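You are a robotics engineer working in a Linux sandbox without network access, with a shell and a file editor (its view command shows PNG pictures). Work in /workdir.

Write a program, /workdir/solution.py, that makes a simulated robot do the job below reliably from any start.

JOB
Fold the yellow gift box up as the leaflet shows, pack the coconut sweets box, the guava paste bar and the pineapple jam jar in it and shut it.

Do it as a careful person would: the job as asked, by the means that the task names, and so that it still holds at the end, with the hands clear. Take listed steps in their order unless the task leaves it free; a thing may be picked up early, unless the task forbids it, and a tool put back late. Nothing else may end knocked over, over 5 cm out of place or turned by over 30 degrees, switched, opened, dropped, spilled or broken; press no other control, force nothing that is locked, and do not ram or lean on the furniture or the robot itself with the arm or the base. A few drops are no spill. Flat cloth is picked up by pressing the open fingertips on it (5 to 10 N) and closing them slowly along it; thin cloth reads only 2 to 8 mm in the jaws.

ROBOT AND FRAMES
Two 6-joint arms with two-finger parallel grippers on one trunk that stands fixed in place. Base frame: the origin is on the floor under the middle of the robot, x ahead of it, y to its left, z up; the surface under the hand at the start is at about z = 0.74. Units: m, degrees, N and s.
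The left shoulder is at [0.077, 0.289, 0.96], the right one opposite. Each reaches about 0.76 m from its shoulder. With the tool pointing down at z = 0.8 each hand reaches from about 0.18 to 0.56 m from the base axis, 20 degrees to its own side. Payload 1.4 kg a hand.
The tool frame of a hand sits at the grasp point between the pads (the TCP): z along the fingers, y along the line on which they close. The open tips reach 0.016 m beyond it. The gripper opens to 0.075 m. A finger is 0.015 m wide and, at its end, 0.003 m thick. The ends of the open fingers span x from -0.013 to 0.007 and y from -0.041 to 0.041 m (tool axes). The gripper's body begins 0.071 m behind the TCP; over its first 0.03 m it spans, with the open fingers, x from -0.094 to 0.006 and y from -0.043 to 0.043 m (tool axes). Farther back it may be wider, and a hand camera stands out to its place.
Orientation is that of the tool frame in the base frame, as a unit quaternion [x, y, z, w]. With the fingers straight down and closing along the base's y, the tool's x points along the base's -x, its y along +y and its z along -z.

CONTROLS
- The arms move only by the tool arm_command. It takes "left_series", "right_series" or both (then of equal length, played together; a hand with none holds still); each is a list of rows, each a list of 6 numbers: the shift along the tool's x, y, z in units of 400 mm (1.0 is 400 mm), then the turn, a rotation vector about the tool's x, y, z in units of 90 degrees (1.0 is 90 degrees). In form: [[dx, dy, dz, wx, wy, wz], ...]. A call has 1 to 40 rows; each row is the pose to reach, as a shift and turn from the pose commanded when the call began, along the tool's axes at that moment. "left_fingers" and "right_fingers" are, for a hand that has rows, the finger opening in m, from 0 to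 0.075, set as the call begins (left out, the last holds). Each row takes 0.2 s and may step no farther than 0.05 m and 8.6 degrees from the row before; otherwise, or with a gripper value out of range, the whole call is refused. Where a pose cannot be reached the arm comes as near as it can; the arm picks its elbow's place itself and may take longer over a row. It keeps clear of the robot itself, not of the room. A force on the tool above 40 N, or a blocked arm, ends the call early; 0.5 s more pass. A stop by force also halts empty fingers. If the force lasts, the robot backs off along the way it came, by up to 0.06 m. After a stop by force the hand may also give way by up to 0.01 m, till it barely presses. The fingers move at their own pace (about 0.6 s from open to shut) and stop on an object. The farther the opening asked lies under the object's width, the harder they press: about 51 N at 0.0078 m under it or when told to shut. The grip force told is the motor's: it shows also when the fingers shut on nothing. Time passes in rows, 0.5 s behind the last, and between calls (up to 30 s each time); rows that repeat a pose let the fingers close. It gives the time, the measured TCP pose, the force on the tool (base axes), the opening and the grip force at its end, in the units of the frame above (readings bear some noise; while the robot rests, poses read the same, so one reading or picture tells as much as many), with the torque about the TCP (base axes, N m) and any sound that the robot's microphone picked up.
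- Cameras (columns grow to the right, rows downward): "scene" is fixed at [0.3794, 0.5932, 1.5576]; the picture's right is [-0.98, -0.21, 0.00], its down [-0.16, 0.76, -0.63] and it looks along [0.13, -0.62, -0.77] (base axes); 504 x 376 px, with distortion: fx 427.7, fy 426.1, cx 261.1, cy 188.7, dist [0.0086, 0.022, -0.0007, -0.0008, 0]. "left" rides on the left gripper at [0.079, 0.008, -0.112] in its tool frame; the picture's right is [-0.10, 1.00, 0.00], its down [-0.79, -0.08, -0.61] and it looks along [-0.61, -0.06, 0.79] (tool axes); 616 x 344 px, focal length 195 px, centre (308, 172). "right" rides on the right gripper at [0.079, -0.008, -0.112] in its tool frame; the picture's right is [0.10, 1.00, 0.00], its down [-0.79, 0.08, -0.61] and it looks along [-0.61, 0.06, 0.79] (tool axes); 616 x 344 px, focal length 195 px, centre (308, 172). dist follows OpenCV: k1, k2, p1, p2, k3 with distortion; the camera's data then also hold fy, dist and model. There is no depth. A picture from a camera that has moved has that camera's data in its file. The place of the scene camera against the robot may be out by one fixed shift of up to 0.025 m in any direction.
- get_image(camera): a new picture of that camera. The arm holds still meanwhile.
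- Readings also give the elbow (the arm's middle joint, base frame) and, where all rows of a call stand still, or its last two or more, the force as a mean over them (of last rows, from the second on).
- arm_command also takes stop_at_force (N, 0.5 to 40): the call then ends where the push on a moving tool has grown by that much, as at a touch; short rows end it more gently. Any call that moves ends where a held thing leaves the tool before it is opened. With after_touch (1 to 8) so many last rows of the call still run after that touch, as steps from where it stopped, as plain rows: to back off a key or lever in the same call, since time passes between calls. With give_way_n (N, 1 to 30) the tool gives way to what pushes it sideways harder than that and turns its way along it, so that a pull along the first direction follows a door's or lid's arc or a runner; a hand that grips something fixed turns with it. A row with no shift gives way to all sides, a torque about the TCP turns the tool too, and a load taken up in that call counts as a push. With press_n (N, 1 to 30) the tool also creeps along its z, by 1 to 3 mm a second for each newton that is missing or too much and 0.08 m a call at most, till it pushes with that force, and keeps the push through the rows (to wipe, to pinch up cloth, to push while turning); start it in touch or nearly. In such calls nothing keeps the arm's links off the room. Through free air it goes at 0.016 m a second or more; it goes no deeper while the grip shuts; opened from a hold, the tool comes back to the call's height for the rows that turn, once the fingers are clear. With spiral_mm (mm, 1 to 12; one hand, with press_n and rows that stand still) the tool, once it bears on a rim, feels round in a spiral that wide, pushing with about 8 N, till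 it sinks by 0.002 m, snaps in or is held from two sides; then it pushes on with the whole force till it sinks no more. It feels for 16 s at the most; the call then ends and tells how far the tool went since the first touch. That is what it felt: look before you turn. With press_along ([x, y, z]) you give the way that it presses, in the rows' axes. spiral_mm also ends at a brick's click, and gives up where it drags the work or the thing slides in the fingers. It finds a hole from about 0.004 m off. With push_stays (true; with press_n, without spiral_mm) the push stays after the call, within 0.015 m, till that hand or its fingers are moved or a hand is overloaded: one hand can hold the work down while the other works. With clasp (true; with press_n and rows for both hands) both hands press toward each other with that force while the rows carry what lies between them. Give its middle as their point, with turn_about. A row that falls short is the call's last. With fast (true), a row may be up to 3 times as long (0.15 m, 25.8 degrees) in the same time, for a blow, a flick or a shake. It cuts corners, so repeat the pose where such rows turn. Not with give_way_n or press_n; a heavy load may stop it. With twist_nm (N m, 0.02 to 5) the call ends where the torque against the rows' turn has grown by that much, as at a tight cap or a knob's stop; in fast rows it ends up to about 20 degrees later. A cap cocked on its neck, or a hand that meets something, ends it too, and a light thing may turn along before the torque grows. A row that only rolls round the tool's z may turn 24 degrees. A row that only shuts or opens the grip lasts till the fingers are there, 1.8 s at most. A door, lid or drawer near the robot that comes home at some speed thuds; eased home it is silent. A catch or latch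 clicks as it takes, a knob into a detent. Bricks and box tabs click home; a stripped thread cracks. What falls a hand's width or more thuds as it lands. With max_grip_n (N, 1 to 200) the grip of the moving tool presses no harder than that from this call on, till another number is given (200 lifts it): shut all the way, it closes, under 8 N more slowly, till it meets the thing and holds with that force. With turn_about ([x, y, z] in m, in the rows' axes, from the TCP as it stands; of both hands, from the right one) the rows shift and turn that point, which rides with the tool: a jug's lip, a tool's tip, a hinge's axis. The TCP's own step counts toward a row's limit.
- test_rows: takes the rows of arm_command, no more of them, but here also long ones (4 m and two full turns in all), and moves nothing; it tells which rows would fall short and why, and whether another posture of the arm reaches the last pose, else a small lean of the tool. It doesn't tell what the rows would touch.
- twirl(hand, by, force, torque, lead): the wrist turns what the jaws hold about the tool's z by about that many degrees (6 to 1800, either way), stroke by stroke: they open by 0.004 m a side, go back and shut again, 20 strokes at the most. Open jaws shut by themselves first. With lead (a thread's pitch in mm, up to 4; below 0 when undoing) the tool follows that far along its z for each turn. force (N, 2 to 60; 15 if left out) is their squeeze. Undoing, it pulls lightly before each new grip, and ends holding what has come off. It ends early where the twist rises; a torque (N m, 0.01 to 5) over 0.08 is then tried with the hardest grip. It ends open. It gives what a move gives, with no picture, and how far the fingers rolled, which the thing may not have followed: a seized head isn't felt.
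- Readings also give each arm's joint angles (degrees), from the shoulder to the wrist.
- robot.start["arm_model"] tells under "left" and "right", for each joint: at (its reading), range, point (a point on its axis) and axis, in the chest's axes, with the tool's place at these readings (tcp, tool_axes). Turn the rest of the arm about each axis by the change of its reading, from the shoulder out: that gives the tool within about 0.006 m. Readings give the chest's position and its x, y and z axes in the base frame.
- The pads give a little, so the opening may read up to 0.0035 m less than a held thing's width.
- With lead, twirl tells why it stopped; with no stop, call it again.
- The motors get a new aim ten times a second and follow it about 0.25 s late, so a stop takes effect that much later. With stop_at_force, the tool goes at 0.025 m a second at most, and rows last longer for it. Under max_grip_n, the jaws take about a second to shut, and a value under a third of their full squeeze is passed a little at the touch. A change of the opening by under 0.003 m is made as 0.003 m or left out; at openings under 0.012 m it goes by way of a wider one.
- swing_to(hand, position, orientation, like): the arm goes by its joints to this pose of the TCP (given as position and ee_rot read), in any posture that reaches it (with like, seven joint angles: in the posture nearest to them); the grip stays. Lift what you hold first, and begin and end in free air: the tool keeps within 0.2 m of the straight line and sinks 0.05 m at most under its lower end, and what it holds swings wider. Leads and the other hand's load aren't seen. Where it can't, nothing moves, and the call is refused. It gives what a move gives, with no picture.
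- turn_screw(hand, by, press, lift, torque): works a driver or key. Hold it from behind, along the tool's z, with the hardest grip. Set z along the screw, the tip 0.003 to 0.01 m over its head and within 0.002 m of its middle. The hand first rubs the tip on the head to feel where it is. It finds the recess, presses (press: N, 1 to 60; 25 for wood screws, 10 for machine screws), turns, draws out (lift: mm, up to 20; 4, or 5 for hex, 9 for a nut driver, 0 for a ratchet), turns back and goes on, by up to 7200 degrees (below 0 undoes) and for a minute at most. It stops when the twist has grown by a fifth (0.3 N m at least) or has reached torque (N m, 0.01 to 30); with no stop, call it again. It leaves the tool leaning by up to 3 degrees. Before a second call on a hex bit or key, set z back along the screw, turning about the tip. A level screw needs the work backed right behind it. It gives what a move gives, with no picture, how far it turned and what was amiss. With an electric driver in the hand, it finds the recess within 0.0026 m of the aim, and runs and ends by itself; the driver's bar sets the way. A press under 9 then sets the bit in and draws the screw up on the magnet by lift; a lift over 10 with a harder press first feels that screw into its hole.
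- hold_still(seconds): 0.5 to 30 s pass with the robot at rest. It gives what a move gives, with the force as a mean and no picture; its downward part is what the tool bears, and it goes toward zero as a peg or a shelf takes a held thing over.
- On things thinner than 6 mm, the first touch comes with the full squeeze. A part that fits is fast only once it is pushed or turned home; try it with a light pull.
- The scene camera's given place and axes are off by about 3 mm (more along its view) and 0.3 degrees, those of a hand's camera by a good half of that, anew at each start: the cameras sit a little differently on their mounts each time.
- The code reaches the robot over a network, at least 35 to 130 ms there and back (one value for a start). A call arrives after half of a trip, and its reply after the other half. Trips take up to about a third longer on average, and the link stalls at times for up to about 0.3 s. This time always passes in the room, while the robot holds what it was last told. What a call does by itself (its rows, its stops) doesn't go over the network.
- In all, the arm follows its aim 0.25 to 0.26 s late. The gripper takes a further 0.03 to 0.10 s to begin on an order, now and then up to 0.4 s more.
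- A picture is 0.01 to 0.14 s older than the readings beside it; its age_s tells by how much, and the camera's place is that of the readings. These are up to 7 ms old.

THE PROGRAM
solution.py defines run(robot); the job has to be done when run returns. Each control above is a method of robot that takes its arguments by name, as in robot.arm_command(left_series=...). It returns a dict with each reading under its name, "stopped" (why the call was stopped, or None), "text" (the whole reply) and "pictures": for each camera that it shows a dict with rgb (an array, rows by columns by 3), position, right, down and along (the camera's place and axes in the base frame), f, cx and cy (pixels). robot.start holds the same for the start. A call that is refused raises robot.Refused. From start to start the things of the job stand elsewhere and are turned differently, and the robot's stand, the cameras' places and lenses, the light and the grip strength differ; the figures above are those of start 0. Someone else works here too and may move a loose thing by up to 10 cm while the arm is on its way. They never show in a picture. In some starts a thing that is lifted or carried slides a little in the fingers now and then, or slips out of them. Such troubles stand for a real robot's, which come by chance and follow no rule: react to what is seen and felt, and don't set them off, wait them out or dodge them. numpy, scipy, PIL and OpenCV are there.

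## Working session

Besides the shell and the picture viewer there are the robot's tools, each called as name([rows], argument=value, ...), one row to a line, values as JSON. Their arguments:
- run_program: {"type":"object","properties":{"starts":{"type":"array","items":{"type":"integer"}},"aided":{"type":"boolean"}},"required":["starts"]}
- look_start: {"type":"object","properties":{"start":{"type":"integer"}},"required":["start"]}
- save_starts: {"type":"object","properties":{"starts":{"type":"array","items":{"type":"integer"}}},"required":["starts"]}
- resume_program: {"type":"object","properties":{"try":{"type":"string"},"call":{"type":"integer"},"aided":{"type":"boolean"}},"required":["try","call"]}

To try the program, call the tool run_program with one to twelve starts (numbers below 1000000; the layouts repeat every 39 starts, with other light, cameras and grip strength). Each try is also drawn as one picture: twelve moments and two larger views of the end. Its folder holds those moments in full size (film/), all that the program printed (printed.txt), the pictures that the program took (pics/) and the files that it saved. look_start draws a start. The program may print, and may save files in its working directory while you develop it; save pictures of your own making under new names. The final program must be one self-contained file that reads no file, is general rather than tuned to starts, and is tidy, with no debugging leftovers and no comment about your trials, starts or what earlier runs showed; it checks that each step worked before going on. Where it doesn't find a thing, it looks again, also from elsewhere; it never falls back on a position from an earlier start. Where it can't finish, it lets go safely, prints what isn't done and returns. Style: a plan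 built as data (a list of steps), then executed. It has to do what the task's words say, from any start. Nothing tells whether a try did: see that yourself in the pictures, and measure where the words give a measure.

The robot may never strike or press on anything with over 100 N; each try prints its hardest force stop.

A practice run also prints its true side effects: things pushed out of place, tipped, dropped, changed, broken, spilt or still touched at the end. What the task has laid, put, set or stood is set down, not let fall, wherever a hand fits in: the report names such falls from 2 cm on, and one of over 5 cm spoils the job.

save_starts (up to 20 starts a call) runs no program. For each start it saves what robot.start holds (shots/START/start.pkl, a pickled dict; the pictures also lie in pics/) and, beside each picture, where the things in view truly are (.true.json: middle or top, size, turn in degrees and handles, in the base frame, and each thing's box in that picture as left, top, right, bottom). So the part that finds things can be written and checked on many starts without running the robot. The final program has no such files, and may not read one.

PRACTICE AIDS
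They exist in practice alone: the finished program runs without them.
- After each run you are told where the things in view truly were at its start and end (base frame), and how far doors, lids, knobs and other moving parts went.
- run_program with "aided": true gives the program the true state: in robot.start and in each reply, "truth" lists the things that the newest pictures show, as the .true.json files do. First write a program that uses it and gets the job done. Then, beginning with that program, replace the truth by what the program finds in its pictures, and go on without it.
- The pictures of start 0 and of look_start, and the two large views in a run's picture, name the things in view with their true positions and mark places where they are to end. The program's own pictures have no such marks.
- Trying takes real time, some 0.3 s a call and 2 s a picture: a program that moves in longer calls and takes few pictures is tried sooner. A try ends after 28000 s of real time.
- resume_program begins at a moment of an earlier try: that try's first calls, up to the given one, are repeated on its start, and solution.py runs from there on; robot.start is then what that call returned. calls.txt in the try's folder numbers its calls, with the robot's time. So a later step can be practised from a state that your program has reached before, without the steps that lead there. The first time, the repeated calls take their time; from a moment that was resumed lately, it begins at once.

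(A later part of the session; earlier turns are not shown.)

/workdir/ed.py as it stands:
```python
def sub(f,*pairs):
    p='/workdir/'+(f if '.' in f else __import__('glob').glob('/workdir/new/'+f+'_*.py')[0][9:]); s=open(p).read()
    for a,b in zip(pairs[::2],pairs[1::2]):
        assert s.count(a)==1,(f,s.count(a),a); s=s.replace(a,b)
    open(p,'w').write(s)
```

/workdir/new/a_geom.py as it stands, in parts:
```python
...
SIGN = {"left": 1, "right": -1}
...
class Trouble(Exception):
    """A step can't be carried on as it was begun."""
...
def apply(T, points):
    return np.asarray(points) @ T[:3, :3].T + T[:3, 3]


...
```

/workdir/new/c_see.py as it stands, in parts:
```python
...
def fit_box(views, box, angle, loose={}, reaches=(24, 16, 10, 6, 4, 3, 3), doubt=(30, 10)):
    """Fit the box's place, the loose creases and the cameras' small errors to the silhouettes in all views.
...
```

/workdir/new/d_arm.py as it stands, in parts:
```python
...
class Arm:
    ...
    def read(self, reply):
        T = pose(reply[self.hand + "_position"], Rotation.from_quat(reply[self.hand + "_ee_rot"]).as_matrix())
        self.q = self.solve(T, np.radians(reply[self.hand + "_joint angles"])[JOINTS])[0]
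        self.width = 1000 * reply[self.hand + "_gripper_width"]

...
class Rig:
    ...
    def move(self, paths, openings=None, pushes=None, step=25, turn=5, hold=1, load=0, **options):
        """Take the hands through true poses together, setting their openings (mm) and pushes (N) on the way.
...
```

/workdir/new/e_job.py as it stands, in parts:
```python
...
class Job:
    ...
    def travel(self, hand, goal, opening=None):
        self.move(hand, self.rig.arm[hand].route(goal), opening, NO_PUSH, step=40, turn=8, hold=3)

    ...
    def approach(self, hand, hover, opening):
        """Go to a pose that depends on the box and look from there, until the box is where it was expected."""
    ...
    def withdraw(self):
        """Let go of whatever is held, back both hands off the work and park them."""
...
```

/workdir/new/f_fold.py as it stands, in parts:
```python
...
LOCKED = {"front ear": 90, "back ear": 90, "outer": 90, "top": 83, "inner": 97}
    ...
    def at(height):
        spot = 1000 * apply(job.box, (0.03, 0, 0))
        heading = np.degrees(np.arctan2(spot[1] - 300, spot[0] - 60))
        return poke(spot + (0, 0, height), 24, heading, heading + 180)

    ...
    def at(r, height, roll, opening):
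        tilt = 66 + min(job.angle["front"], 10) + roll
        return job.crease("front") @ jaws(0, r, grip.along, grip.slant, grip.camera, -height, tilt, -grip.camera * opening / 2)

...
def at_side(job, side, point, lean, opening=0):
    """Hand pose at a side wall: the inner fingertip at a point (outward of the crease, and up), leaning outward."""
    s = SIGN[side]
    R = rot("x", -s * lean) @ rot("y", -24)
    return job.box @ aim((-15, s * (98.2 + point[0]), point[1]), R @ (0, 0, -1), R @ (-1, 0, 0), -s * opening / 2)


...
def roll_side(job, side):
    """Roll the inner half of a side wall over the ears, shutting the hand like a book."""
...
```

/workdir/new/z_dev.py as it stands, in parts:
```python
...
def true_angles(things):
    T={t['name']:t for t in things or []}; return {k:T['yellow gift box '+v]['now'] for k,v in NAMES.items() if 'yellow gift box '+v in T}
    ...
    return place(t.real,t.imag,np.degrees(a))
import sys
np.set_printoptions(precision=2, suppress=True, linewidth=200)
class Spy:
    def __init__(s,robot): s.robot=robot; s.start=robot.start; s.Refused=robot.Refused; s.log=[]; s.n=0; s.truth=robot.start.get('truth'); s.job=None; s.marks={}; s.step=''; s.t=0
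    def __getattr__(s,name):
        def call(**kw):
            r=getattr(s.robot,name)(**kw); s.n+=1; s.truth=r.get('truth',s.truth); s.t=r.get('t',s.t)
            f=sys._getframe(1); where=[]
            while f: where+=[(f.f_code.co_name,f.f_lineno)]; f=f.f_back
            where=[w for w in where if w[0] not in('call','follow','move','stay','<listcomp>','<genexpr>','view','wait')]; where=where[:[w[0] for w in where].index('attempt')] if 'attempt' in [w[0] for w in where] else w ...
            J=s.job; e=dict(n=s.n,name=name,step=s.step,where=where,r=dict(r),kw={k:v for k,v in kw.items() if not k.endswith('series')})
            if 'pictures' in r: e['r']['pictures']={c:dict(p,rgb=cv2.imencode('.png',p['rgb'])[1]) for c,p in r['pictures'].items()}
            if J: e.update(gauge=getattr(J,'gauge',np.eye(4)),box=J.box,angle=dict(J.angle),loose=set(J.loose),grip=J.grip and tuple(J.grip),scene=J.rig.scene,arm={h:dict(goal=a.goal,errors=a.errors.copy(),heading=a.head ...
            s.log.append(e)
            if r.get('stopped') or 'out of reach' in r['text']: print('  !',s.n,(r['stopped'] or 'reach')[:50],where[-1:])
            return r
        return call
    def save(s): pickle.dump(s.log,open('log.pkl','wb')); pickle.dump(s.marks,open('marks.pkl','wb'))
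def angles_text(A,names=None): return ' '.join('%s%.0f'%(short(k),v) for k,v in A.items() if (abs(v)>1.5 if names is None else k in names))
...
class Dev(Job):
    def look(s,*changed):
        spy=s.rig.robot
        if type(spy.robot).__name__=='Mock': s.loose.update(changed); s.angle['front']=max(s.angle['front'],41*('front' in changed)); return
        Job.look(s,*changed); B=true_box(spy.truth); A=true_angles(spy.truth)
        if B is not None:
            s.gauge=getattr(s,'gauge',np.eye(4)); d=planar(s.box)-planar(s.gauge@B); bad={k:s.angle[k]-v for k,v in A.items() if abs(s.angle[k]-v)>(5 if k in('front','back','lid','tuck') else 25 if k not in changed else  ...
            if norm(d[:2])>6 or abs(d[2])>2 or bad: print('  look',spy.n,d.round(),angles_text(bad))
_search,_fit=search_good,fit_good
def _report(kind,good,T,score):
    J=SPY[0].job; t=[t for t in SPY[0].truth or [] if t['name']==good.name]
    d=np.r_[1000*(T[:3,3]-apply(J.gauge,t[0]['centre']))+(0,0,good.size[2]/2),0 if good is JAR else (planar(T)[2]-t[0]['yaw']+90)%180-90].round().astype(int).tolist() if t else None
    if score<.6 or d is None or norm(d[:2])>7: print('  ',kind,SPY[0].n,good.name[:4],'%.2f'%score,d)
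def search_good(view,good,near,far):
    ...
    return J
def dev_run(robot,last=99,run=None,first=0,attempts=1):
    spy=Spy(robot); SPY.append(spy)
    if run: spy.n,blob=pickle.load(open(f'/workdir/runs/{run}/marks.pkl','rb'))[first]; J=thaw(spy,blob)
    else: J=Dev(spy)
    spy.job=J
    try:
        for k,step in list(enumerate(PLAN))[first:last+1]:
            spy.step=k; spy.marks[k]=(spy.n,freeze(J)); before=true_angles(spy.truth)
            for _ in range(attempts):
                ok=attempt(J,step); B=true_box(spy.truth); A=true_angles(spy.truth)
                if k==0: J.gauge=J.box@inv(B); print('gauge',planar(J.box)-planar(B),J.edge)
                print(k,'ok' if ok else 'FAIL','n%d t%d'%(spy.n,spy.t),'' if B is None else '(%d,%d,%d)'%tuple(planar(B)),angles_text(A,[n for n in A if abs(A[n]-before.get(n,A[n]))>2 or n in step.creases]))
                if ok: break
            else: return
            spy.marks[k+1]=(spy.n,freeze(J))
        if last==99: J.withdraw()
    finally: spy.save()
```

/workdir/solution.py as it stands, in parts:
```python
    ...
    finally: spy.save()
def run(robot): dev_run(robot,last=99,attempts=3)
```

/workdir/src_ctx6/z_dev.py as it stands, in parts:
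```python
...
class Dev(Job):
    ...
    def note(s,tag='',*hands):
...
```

```bash
cd /workdir && python3 tr.py 081_start71 128 150 back,Lbe,Rbe,lid; python3 tr.py 081_start71 232 277 back,Lbe; for s in 41 56 77; do grep -E "^(3|5|7) " runs/081_start$s/printed.txt; done
```

```text
128 raise_back:994 r(-23,2,155)e(1,2,3)a1 w0.0 box-5,+1,-1 back108 lid14 Lbe0  
129 raise_back:995 box-5,+1,-1 back109 lid13 Lbe0  
130 raise_back:996 r(169,-1,128)e(1,-1,-6)a1 w0.0 box-5,+1,-1 back59 lid5 Lbe0  
131 raise_back:998 r(181,-4,84)e(2,-4,-3)a1 w0.0 box-5,+1,+0 back59 lid5 Lbe0  
135 raise_back:1000 r(101,-2,47)e(0,-2,1)a0 w0.0 box+2,+3,+0 back59 lid5 Lbe0 Rbe0  
136 raise_back:1002:976 r(74,0,65)e(-1,0,3)a1 w0.0 box+2,+3,+0 back78 lid5 Lbe0 Rbe0  
137 raise_back:1002:976 r(53,1,69)e(-1,1,4)a1 w0.0 box+2,+3,+0 back96 lid5 Lbe0 Rbe0  
138 raise_back:1002:976 r(34,1,62)e(1,1,2)a1 w0.0 box+2,+3,+0 back115 lid5 Lbe0 Rbe0  
139 raise_back:1002:976 r(17,1,54)e(0,1,3)a2 w0.0 box+2,+3,+0 back132 lid3 Lbe-0 Rbe0  
140 raise_back:1002:976 r(15,1,50)e(5,1,5)a0 w0.0 box+2,+3,+0 back135 lid-2 Lbe-1 Rbe-1  
141 raise_back:1003 l(-175,-1,73)e(0,-1,-2)a1 w0.0 r(9,0,44)e(-1,0,0)a0 w0.0 box-12,+2,-1 back133 lid3 Lbe-1 Rbe-1  
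142 raise_back:1006:976 r(6,0,40)e(0,0,1)a0 w0.0 box-12,+2,-1 back138 lid3 Lbe-3 Rbe-3  
143 raise_back:1006:976 r(4,-1,35)e(1,-1,1)a0 w0.0 box-13,+2,-1 back141 lid4 Lbe-8 Rbe-8  
144 raise_back:1007 r(-1,-7,29)e(-4,-7,-5)a1 w0.0 box-13,+2,-1 back151 lid4 Lbe-38 Rbe-38  
145 raise_back:1008:976 r(7,-5,43)e(-3,-5,-2)a1 w0.0 box-11,+2,+0 back139 lid4 Lbe-19 Rbe-19  
146 raise_back:1009 r(83,-1,55)e(3,-1,-6)a1 w0.0 box-11,+2,+0 back90 lid4 Lbe-19 Rbe-19  
147 raise_back:1010 r(186,-1,133)e(0,-1,1)a1 w0.0 box-11,+2,+0 back90 lid4 Lbe-19 Rbe-19  
233 hold:786 box+1,+0,+0 back80  
234 fold_flap:1029:704 l(73,184,88)e(-2,1,-2)a0 w0.0 box+1,-1,+0 back80 Lbe-19  
238 fold_flap:1030 l(82,170,29)e(-6,0,1)a1 w0.0 box+3,+1,+0 back80 Lbe-19  
239 fold_flap:1031 l(77,140,20)e(7,7,-2)a2 w0.0 r(-60,-62,28)e(1,0,1)a0 w2.5 box+3,-6,-2 back88 Lbe-15  
240 fold_flap:1034 l(28,121,24)e(-8,0,-3)a2 w0.0 box+3,-8,-3 back88 Lbe-13  
241 fold_flap:1034 l(17,90,26)e(-8,-1,-3)a2 w0.0 box+3,-8,-3 back88 Lbe-13  
242 fold_flap:1034 l(37,64,22)e(-6,1,-4)a1 w0.0 box+3,-9,-3 back88 Lbe-13  
243 fold_flap:1035 box+3,-9,-2 back88 Lbe-13  
244 fold_flap:1036 l(39,158,76)e(2,2,-1)a0 w0.0 box+3,-9,-2 back88 Lbe-13  
248 withdraw:796 l(26,168,74)e(-2,2,-3)a0 w0.0 box+1,+0,+0 back88 Lbe-13  
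249 withdraw:797 l(12,199,139)e(0,1,0)a0 w0.0 box+1,+0,+0 back88 Lbe-13  
250 withdraw:799:678 l(-145,203,195)e(-2,1,0)a0 w0.0 box+1,+0,+0 back88  
251 withdraw:794:763 r(-66,-56,27)e(2,0,4)a0 w2.5 box+0,+4,+1 back87  
252 withdraw:794:764 r(-68,-58,23)e(1,-2,-1)a0 w37.5 box+1,+4,+1 back87  
253 withdraw:794:766 r(-77,-59,86)e(1,-1,-3)a0 w37.5 box+1,+4,+1 back87  
254 withdraw:799:678 r(-150,-373,192)e(-1,0,2)a0 w37.5 box+1,+4,+1 back87 Lbe-13  
255 hold:782:733 r(-80,-59,85)e(-2,-1,-4)a0 w37.5 box+1,+4,+1 back87  
259 hold:782:735 r(-83,-61,53)e(-3,-3,-5)a1 w37.5 box+2,+0,+0 back87  
260 hold:782:736 r(-67,-59,23)e(-2,-1,-2)a1 w37.5 box+2,+0,+0 back87  
261 hold:782:738 r(-61,-56,27)e(4,2,2)a1 w2.5 box+8,+2,+0 z1 t1 back85  
262 hold:784:743 r(-51,-57,29)e(7,1,3)a2 w2.5 box+11,+0,+0 z2 t2 back85  
263 hold:786 box+10,+0,+0 back85  
264 fold_flap:1029:704 l(70,184,92)e(-2,1,-1)a0 w0.0 box+10,+0,+0 back85 Lbe-13  
268 fold_flap:1030 l(80,169,30)e(-6,-1,-1)a1 w0.0 box+3,+0,+0 back85 Lbe-13  
269 fold_flap:1031 l(67,135,18)e(-1,2,-4)a1 w0.0 box+3,-1,+0 back85 Lbe8  
270 fold_flap:1034 l(31,124,24)e(-2,3,-2)a1 w0.0 box+2,+0,+0 back85 Lbe52  
271 fold_flap:1034 l(15,91,22)e(-8,1,-4)a2 w0.0 box+2,+0,+0 back86 Lbe103  
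272 fold_flap:1034 l(33,65,20)e(-9,2,-4)a2 w0.0 box+2,-1,+0 back81 Lbe143  
273 fold_flap:1035 box+3,-1,+0 back81 Lbe143  
274 fold_flap:1036 l(35,156,74)e(0,0,-1)a0 w0.0 box+3,-1,+0 Lbe83  
3 ok n167 t285 (366,270,-89) front53 back85 Lbe-5 Rbe-5
5 ok n212 t352 (433,213,5) front86 Rbe87
7 ok n260 t423 (448,163,6) Lbe87
3 ok n149 t259 (368,260,-90) front51 back89 Lbe-14 Rbe-14
5 ok n198 t327 (443,205,4) front85 Rbe89
7 ok n246 t401 (454,154,4) Lbe85
3 ok n149 t256 (380,260,-90) front52 back89 Lbe-15 Rbe-15
5 ok n194 t320 (453,206,3) front85 Rbe92
7 ok n242 t389 (459,153,4) front87 Lbe85
```

```bash
cd /workdir && grep -vE "^  (look|search|fit)" runs/081_start41/printed.txt | head -40; grep -vE "^  (look|search|fit)" runs/081_start56/printed.txt | tail -12;  grep -vE "^  (look|search|fit)" runs/081_start77/printed.txt | tail -12
```

```text
gauge [ 6.5  -3.42 -0.62] 314
0 ok n31 t70 (481,135,39) 
  ! 51 reach [('start_front', 928)]
start the front wall's crease: the move was stopped: out of reach
1 FAIL n58 t114 (347,132,39) 
1 ok n93 t157 (342,132,40) front40
2 ok n116 t188 (415,174,-12) front55
3 ok n167 t285 (366,270,-89) front53 back85 Lbe-5 Rbe-5
4 ok n184 t311 (442,194,-4) front55 back77
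5 ok n212 t352 (433,213,5) front86 Rbe87
6 ok n228 t374 (434,214,6) Rfe89
7 ok n260 t423 (448,163,6) Lbe87
8 ok n276 t446 (449,162,5) Lfe92
9 ok n291 t467 (455,158,5) Lo41
  ! 315 stopped in row 2 (left hand): the force on the too [('lock_side', 1133)]
lock the left wall: the move was stopped: stopped in row 2 (left hand): the force on the tool passed its limit at 40 N (the readings are from after the stop); the commanded pose is now the measured one
10 FAIL n323 t520 (439,161,6) back88 Lfe90 Lbe90 Lo90 Lt82 Li97
  ! 345 stopped in row 3 (left hand): the held thing left  [('lock_side', 1133)]
lock the left wall: the tabs did not click
10 FAIL n381 t604 (439,162,7) front88 back91 Lfe90 Lo90 Lt94 Li86
  ! 407 stopped in row 3 (left hand): the held thing left  [('lock_side', 1133)]
lock the left wall: the tabs did not click
10 FAIL n443 t693 (437,164,7) front88 back91 Lfe90 Lo90 Lt94 Li86
   search 460 pine 0.31 [-15, -308, 6, 0]
   search 462 pine 0.36 [58, 0, -2, 0]
   search 464 pine 0.53 [-18, 106, 0, 0]
   fit 467 pine 0.53 [-21, 107, -2, 0]
pack the pineapple jam jar: the pineapple jam jar is not held in the fingers
15 FAIL n473 t731 (421,118,30) lid-1
   search 475 pine 0.32 [-17, -317, 9, 0]
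   search 477 pine 0.39 [54, -5, 5, 0]
   search 479 pine 0.65 [-1, -2, 0, 0]
   fit 482 pine 0.21 [1, -2, -2, 0]
pack the pineapple jam jar: the pineapple jam jar is no longer in its place
15 FAIL n485 t753 (421,118,31) lid-1
pack the coconut sweets box: the right arm can't reach [ 0.42 -0.2   0.93] [  26.   -6.  139.   10.  105. -129.]
13 FAIL n394 t593 (420,114,32) 
   search 396 coco 0.02 [-80, -24, -3, 67]
   search 398 coco 0.00 [-120, 131, -1, 72]
   search 400 coco 0.00 [-183, 290, -10, -68]
pack the coconut sweets box: the right arm can't reach [ 0.42 -0.2   0.93] [  26.   -6.  139.   10.  105. -129.]
13 FAIL n403 t610 (420,114,32) 
   search 405 coco 0.03 [-81, -21, -2, 66]
   search 407 coco 0.00 [-120, 133, -3, 72]
   search 409 coco 0.00 [-183, 292, -10, -74]
pack the coconut sweets box: the right arm can't reach [ 0.42 -0.2   0.93] [  26.   -6.  139.   10.  105. -129.]
13 FAIL n412 t628 (420,114,32) 
```

```bash
cd /workdir && python3 tr.py 081_start41 296 323 back,Lo,Lt,Li
```

```text
296 lock_side:1133:1102 l(20,214,107)e(0,-1,-3)a0 w0.0 box+0,+3,+0 back85 Lo41 Lt1 Li1  
297 lock_side:1133:1107 l(-17,194,47)e(-2,0,-1)a1 w0.0 box-1,+3,+0 Lo41 Lt1 Li1  
301 lock_side:1133:1107 l(-17,141,71)e(-2,2,-2)a0 w0.0 box+4,+1,+0 Lo63 Lt2 Li2  
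302 lock_side:1133:1107 l(-18,119,77)e(-3,-2,0)a1 w11.9 box+4,+1,+0 Lo82 Lt3 Li2  
303 lock_side:1133:1107 l(-18,101,75)e(-3,0,1)a1 w23.8 box+4,+1,+0 Lo91 Lt12 Li10  
304 lock_side:1133:1107 l(-18,92,67)e(-3,-3,1)a1 w36.0 box+4,+0,+0 Lo91 Lt30 Li14  
305 lock_side:1133:1107 l(-18,88,56)e(-3,-2,2)a1 w46.4 box+4,+0,+0 Lo91 Lt48 Li12  
306 lock_side:1133:1112 l(-18,87,38)e(-3,1,-4)a1 w49.7 box+4,+0,-1 Lo90 Lt77 Li11  
307 lock_side:1133:1112 l(-17,89,31)e(-2,4,-4)a2 w42.8 box+4,+0,-1 Lo90 Lt95 Li12  
308 lock_side:1133:1112 l(-16,88,29)e(-1,4,-1)a1 w39.2 box+4,+0,+0 back86 Lo90 Lt98 Li19  
309 lock_side:1133:1112 l(-16,90,23)e(-1,3,-1)a1 w33.5 box+4,+0,+0 back86 Lo90 Lt98 Li37  
310 lock_side:1133:1112 l(-16,92,18)e(-1,3,-1)a1 w26.3 box+4,+0,+0 back86 Lo90 Lt98 Li54  
311 lock_side:1133:1114 l(-17,89,6)e(-2,-6,1)a2 w27.0 box+4,+0,+0 back86 Lo90 Lt98 Li60  
312 lock_side:1133:1115 l(-17,89,6)e(-2,-6,1)a2 w25.9 box+4,+0,+0 back86 Lo89 Lt97 Li62  
313 lock_side:1133:1116 l(-17,97,7)e(-2,2,-4)a1 w8.6 box+3,+1,+0 back86 Lo90 Lt71 Li109  
314 lock_side:1133:1118 box+3,+1,+0 back87 Lo90 Lt81 Li99 click 
315 lock_side:1133:1118 l(-18,99,3)e(-3,4,-1)a1 w9.4 box+3,+1,+0 back88 Lo90 Lt82 Li99  stopped in row 2 (left hand): 
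316 lock_side:1133:1118 box+3,+1,+0 back88 Lo90 Lt82 Li99  
317 withdraw:796 l(-18,103,4)e(0,4,1)a1 w25.2 box+3,+1,+0 Lo90 Lt82 Li97  
318 withdraw:797 l(-37,100,79)e(-1,1,0)a1 w25.2 box+2,+1,+0 Lo90 Lt82 Li97  
319 withdraw:799:678 l(-137,199,197)e(-3,-2,2)a0 w25.2 box+2,+1,+0 back88 Lt82 Li97  
320 withdraw:794:763 r(-70,-61,26)e(-1,-1,3)a1 w2.9 box-6,+2,+0 z19 t19 back88 Lt82 Li97  
321 withdraw:794:764 r(-73,-59,21)e(-4,1,-2)a1 w37.8 box-6,+2,+1 back88 Lt82 Li97  
322 withdraw:794:766 r(-83,-57,85)e(-2,1,-3)a0 w37.8 box-7,+2,+1 back88 Lt82  
323 withdraw:799:678 r(-159,-374,191)e(0,1,1)a0 w37.8 box-7,+2,+0 back88 Lo90 Lt82 Li97  
```

```bash
cd /workdir && python3 - <<'E'
from ed import sub
sub('e','''        for far in (0, 130):
''','''        fits = []
        for far in (0, 130):
''','''            box, angle, agree, in_sight = fit_box(views, box, angle, loose)
            if agree > max(60, 0.6 * in_sight):
                break
        else:
            raise Trouble("the box can't be made out")
''','''            fits.append(fit_box(views, box, angle, loose))
            box, angle, agree, in_sight = max(fits, key=lambda fit: fit[2])
            if agree > max(60, 0.8 * in_sight):
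                break
        if agree < max(60, 0.42 * in_sight):
            raise Trouble("the box can't be made out")
''')
sub('f','apply(job.box, (0.03, 0, 0))','apply(job.box, (0.045, 0, 0))','1, 1.7)','1, 1.45)',
'''    job.angle["back"] = 88
    job.loose.add("lid")''','''    job.angle.update({"back": 88, "left back ear": -12, "right back ear": -12})
    job.loose.add("lid")''',
'''    job.approach(side, lambda: at(0, 88, 15, 30 if force else 70), 0)
    job.move(side, at(0, 75, 28, 10), hold=0)
    job.move(side, [at(0, r + 4, 28), at(0, r + 2, 10)], step=12)
    for angles in np.array_split(np.linspace(10, 158, 12), 3):''','''    start = min(job.angle[name], 0)
    job.approach(side, lambda: at(start, 88, 15, 30 if force else 70), 0)
    job.move(side, at(start, 75, 28, 10), hold=0)
    job.move(side, [at(start, r + 4, 28), at(start, r + 2, 10)], step=12)
    for angles in np.array_split(np.linspace(start + 10, 158, 12), 3):''',
'''    job.angle[side + " outer"] = 45
''','''    job.angle[side + " outer"], job.rig.clicks = 45, 0
''',
'''    clicks = job.rig.clicks
    if "back" in job.loose:''','''    if "back" in job.loose:''',
'''            job.move(side, at_side(job, side, (-3.5, 4), 0), push=(0, 0, -13), hold=2, max_grip_n=force)
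        if job.rig.clicks > clicks:
''','''            if not job.rig.clicks:
                job.move(side, at_side(job, side, (-3.5, 4), 0), push=(0, 0, -13), hold=2, max_grip_n=force)
        if job.rig.clicks:
''',
'''    clicks, parts = job.rig.clicks, {f"{side} {part}": angle for part, angle in LOCKED.items()}
    roll_side(job, side)
    job.angle.update(parts)
    for force in (7, 11, None):
        job.travel(side, at_side(job, side, (-10, 85), 45), 0)
        job.look(side + " outer")
        if job.angle[side + " outer"] < 72:
            job.angle.update({side + " top": 55, side + " inner": 60})
            raise Trouble("the wall sprang back")
        if job.rig.clicks > clicks:
            break
        if force is None:
            raise Trouble("the tabs did not click")
        job.move(side, at_side(job, side, (-15, 58), 45))
        job.move(side, at_side(job, side, (-15, 45), 45), push=job.box[:3, :3] @ (0, SIGN[side] * 1.5, -force), step=4, hold=4)
    job.angle.update(parts, front=89, back=89)
    job.loose -= {"front", "back", *parts}
''','''    parts = {f"{side} {part}": angle for part, angle in LOCKED.items()}
    if job.angle[side + " inner"] < 30:
        roll_side(job, side)
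    for force in (7, 11, 11, None):
        job.angle.update(parts)
        job.travel(side, at_side(job, side, (-10, 85), 45), 0)
        job.look(side + " outer")
        if job.angle[side + " outer"] < 72:
            job.angle.update({side + " top": 55, side + " inner": 60})
            job.rig.clicks = 0
            roll_side(job, side)
        elif job.rig.clicks:
            job.angle.update(parts, front=89, back=89)
            job.loose -= {"front", "back", *parts}
            return
        elif force:
            job.move(side, at_side(job, side, (-15, 58), 45))
            job.move(side, at_side(job, side, (-15, 45), 45), push=job.box[:3, :3] @ (0, SIGN[side] * 1.5, -force), step=4, hold=4)
    raise Trouble("the tabs did not click")
''')
E
cat ndry.py | head -60
```

```text
"""dry run of the plan against a kinematic mock: python3 ndry.py [yaw] [first] [last]"""
from ngeo import *
if not os.environ.get('P'): STIFFNESS*=1e6; FRICTION*=0
class Mock:
    class Refused(Exception): pass
    def __init__(s,k=7):
        s.k=k; s.start=st=start(k); s.arm={h:Arm(st,h) for h in HANDS}; s.r={k:v for k,v in st.items() if k!='pictures'}; s.cmd={h:a.chain(a.q)[0] for h,a in s.arm.items()}; s.bad={}; s.states=[]; s.rows=0
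    def good(s,name):
        t=[t for t in things(s.k)+things(s.k,'right') if t['name']==name][0]; return pose((*t['centre'][:2],.75),rot('z',t['yaw']))
    def flag(s,what,v,extra=''):
        f=sys._getframe(2); w=[]
        while f.f_code.co_name not in('attempt','<module>'): w.append('%s:%d'%(f.f_code.co_name,f.f_lineno)); f=f.f_back
        w=[x for x in w if x.split(':')[0] not in('call','follow','move','stay','prepare')]
        if v<s.bad.get(what,(1e9,))[0]: s.bad[what]=(round(v),extra,'<'.join(w[-3:]),len(s.states))
    def arm_command(s,**kw):
        hs=[h for h in HANDS if h+'_series' in kw]; n=len(kw[hs[0]+'_series']); s.rows+=n; J=s.job
        for h in hs:
            if h+'_fingers' in kw: s.r[h+'_gripper_width']=kw[h+'_fingers'] or (PLAN[s.spy.step].arguments[0].size[1]/1000 if PLAN[s.spy.step].action is pack and kw.get('max_grip_n') ==22 else .05 if kw.get('max_grip_n')==8 else .0025 if 'max_grip_n' in kw else 0)
        for i in range(n):
            for h in hs:
                a=s.arm[h]; row=np.array(kw[h+'_series'][i]); T=s.cmd[h]@pose(row[:3]*.4,spin(row[3:]*np.pi/2)); a.q,m=a.solve(T,a.q)
                if m<4: s.flag('reach '+h,m,np.degrees(a.q).round())
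            if i==n-1 or i%3==2:
                P={h:arm_parts(h,a.q,s.r[h+'_gripper_width']) for h,a in s.arm.items()}; s.states.append((P,J.box,dict(J.angle)))
                d=dist(P['left'],P['right'],far=.02)
                if d[1]: s.flag('arms',d[0]*1000,d[1:])
                for h in hs:
                    V=verts(P[h])
                    if V[:,1].min()<-.46: s.flag('wall',V[:,1].min()*1000)
                    if bodyx(P[h])<.175: s.flag('trunk '+h,bodyx(P[h])*1000)
                    if lowest(P[h])<.755: s.flag('table '+h,lowest(P[h])*1000-740)
                    d=dist(P[h],GOODP,far=.01)
                    if d[1] and s.spy.step<13: s.flag('goods '+h,d[0]*1000,d[1:])
                    names=[f.f_code.co_name for f,_ in __import__('traceback').walk_stack(None)]
                    d=dist([p for p in P[h] if 'travel' in names or p[0].name!='finger'],box_parts(J.box,J.angle),far=.012)
                    if d[1] and 'carry' not in names: s.flag(('travel ' if 'travel' in names else 'box ')+h,d[0]*1000,d[1:])
        for h in hs:
            a=s.arm[h]; s.cmd[h]=T=a.chain(a.q)[0]
            s.r[h+'_position']=T[:3,3].tolist(); s.r[h+'_ee_rot']=Rotation.from_matrix(T[:3,:3]).as_quat().tolist(); s.r[h+'_joint angles']=np.degrees(np.insert(a.q,2,0)).tolist()
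        return dict(s.r,stopped=None,text='click' if kw.get('max_grip_n')==60 and J.rig.robot.step==12 or abs(J.rig.arm[hs[0]].push[2]+7)<.01 and J.rig.arm[hs[0]].width<1 else '')
    def hold_still(s,seconds): return dict(s.r,stopped=None,text='')
def dry(first=1,last=99,box=(450,105,15),k=7,quiet=False):
    M=Mock(k); spy=M.spy=Spy(M); J=M.job=Dev(spy); J.box=place(*box); J.edge=306; SPY[:]=[spy]; J.rig.view=lambda c:None
    J.rig.move({h:J.rig.arm[h].route(PARK[h]) for h in HANDS})
    for i,step in list(enumerate(PLAN))[1:last+1]:
        spy.step=i; M.bad={}; M.rows=0; n=len(M.states); ok=attempt(J,step)
        if i==2: J.angle['front']=52
        if i==3: J.angle['lid']=6
        if i>=first:
            print(i,step.text,'' if ok else 'FAIL','rows',M.rows,'states',n)
            for w,v in M.bad.items(): print('     ',w,*v)
        if not ok: break
    return M
if __name__=='__main__':
    M=dry(*eval(sys.argv[1]) if len(sys.argv)>1 else ())
    if len(sys.argv)>2: sheet([draw(*M.states[i],eye=eval(sys.argv[3]) if len(sys.argv)>3 else (-.1,-.5,.45),f=700,size=(420,320)) for i in eval(sys.argv[2])])
```

```bash
cd /workdir && python3 - <<'E'
p='/workdir/new/z_dev.py'; s=open(p).read()
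s=s.replace("import sys\n","import sys\nDETAIL=[]\ndef note(*a): DETAIL.append(' '.join(map(str,a)))\n",1)
s=s.replace("print('  look'","note('  look'").replace("print('  ',kind","note('  ',kind").replace("print('gauge'","note('gauge'").replace("print('  !'","note('  !'")
s=s.replace("print(k,'ok' if ok else 'FAIL'","(note if ok else both)(k,'ok' if ok else 'FAIL'")
s=s.replace("def note(*a)","def both(*a): note(*a); print(*a)\ndef note(*a)")
s=s.replace("def save(s): ","def save(s): open('detail.txt','w').write('\\n'.join(DETAIL)+'\\n'); ")
s=s.replace("attempts=1)","attempts=3)").replace("if last==99: J.withdraw()","if last==99: J.withdraw(); print('END',spy.n,spy.t,angles_text(true_angles(spy.truth)))")
open(p,'w').write(s)
E
./nmk "last=99" && python3 ndry.py "(1,12,(481,135,39),2)" 2>&1 | tail -50
```

```text
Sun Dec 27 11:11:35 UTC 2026
1 start the front wall's crease  rows 151 states 5
2 raise the front wall  rows 68 states 64
3 raise the back wall  rows 230 states 89
      table right 13  raise_back:101 125
      box left -3 ('body', 'front') raise_back:107 138
      box right -16 ('j5', 'tuck') push_over:94<raise_back:120 161
4 turn the box toward the robot  rows 84 states 177
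5 fold the right back ear in  rows 124 states 207
      box right -9 ('body', 'right wing') fold_flap:155 248
6 fold the right front ear in  rows 50 states 251
      box right -4 ('body', 'lid') fold_flap:153 265
7 fold the left back ear in  rows 152 states 271
      box left -10 ('body', 'left wing') fold_flap:153 317
8 fold the left front ear in  rows 50 states 325
      box left -4 ('body', 'lid') fold_flap:153 339
9 raise the left wall  rows 72 states 345
10 lock the left wall  rows 163 states 372
      box left -2 ('j5', 'tuck') roll_side:232<lock_side:253 406
      travel left 8 ('finger', 'left top') travel:38<lock_side:256 429
11 raise the right wall  rows 129 states 431
      box left 7 ('j5', 'tuck') hold:152 460
12 lock the right wall  rows 75 states 479
      box left 7 ('j5', 'tuck') hold:152 480
      box right 0 ('body', 'right inner') start_roll:212<roll_side:225<lock_side:253 489
```

```bash
cd /workdir && sed -n '150,158p' new/f_fold.py; sed -n '125,135p' new/f_fold.py; cat ngeo.py | head -40; cat nlib.py
```

```text
    job.move(side, [at(start, r + 4, 28), at(start, r + 2, 10)], step=12)
    for angles in np.array_split(np.linspace(start + 10, 158, 12), 3):
        push = job.crease(name)[:3, :3] @ way(angles[-1] + 90) * force * (0.45 + angles[-1] / 280)
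        job.move(side, [at(a) for a in angles], step=12, push=push, hold=0)
    job.rig.wait(5)
    job.move(side, [at(a) for a in (138, 118, 98, 78)] + [at(78, off=25), at(78, off=55, up=30 if force else 50)], step=15, push=NO_PUSH)
    job.angle[name] = 88
    job.look(name)
    job.loose.discard(name)
    job.rig.wait(20)
    push_over(140, 50, 3, 244)
    job.move("right", [finger(polar(63, a, 0, 8), 60) for a in (125, 105, 75)], push=NO_PUSH)
    job.move("right", [finger((75, 0, 80), 60), finger((130, 0, 130), 45)])
    job.angle.update({"back": 88, "left back ear": -12, "right back ear": -12})
    job.loose.add("lid")
    job.look("back")


def fold_flap(job, name):
    """Sweep an ear or a wing round with the fingertips, so far that it springs back to square."""
"""offline collision model for the new sources"""
from nlib import *
src=open('/workdir/geo.py').read()
src=src[src.index('from scipy.spatial import'):src.index('def q_of')].replace("(*p,z) for p in P for z in (0,CARD)]),.003) for n,P in POLY.items()","(*p,z) for p in P.outline for z in (0,CARD)])/1000,.003) for n,P in PANELS.items()")
src=src.replace('def cyl','def cyl').replace('HAND=','HANDP=').replace('HAND[h]','HANDP[h]')
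exec(src)
_G=pickle.load(open('/workdir/goods.pkl','rb'))
GOODP=[(Part(n,np.concatenate([v for k,v in _G if (k=='sweets board')==(n=='board')]),.02),np.eye(4)) for n in ('board','goods')]
def verts(P): return np.concatenate([apply(U,p.V) for p,U in P])
def bodyx(P):
    V=np.concatenate([apply(U,p.P) for p,U in P]); return V[V[:,2]<.88,0].min(initial=1)
def lowest(parts): return min(apply(U,p.V)[:,2].min() if p.name!='finger' else 9 for p,U in parts)
def ik(h,T):
    a=ARM[h]; r=a.solve(T,a.q0)
    return r if r[1]>0 else max(r,a.solve(T,np.radians([30*SIGN[h],50,60,40,90,0])),key=lambda x:x[1])
def draw(P,B,ang,eye=(-.1,-.5,.45),f=800,size=(500,380)):
    at=B[:3,3]+[0,0,.07]
    return render([(TAB,(200,200,200)),(box_parts(B,ang),(240,190,40))]+[(P[h],(110,110,150) if h=='left' else (110,150,110)) for h in P],at+B[:3,:3]@eye,at,f=f,size=size)
"""offline helpers for the new sources"""
import glob,sys,os,json,pickle,time
for _f in sorted(glob.glob('/workdir/new/*.py')): exec(compile(open(_f).read(),_f,'exec'))
np.set_printoptions(precision=2, suppress=True, linewidth=200)
def start(s): return pickle.load(open(f'/workdir/shots/{s}/start.pkl','rb'))
def log(run): return pickle.load(open(glob.glob(f'/workdir/runs/{run}*/log.pkl')[0],'rb'))
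def things(s,cam='scene'): return json.load(open(glob.glob(f'/workdir/shots/{s}/pics/*{cam}.true.json')[0]))['things']
def sheet(ims,name='v/a.png',n=3):
    H=max(i.shape[0] for i in ims); W=max(i.shape[1] for i in ims); ims=[np.pad(i,((0,H-i.shape[0]),(0,W-i.shape[1]),(0,0))) for i in ims]
    ims=ims+[ims[0]*0]*(-len(ims)%n); cv2.imwrite(name,np.vstack([np.hstack(ims[i:i+n]) for i in range(0,len(ims),n)])[...,::-1])
def overlay(view,box,angle,k=1,text=''):
    im=cv2.resize(view.picture['rgb'],None,fx=k,fy=k,interpolation=cv2.INTER_AREA if k<1 else cv2.INTER_CUBIC)
    px,ah=view.project(rims(box,angle)[1])
    for p in (px[ah]+.5)*k-.5:
        if 0<=p[0]<im.shape[1]-1 and 0<=p[1]<im.shape[0]-1: im[int(p[1]+.5),int(p[0]+.5)]=(0,0,255)
    cv2.putText(im,text,(4,14),0,.45,(255,0,255),1); return im
_S7=start(7)
def rig_of(e):
    rig=Rig.__new__(Rig); rig.arm={h:Arm(_S7,h) for h in HANDS}; rig.scene=e['scene']
    for h,d in e['arm'].items(): rig.arm[h].__dict__.update(d); rig.arm[h].errors=np.r_[d['errors'],0,0,0][:17]
    return rig
def view_of(e,*a):
    rig=rig_of(e); c=e['kw']['camera']; P={k:dict(p,rgb=cv2.imdecode(p['rgb'],1)) for k,p in e['r']['pictures'].items()}
    rig.robot=type('R',(),{'get_image':staticmethod(lambda camera:{'pictures':P})}); return rig.view(c,*a)
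def truth_of(e): return true_box(e['r']['truth']),true_angles(e['r']['truth'])
```

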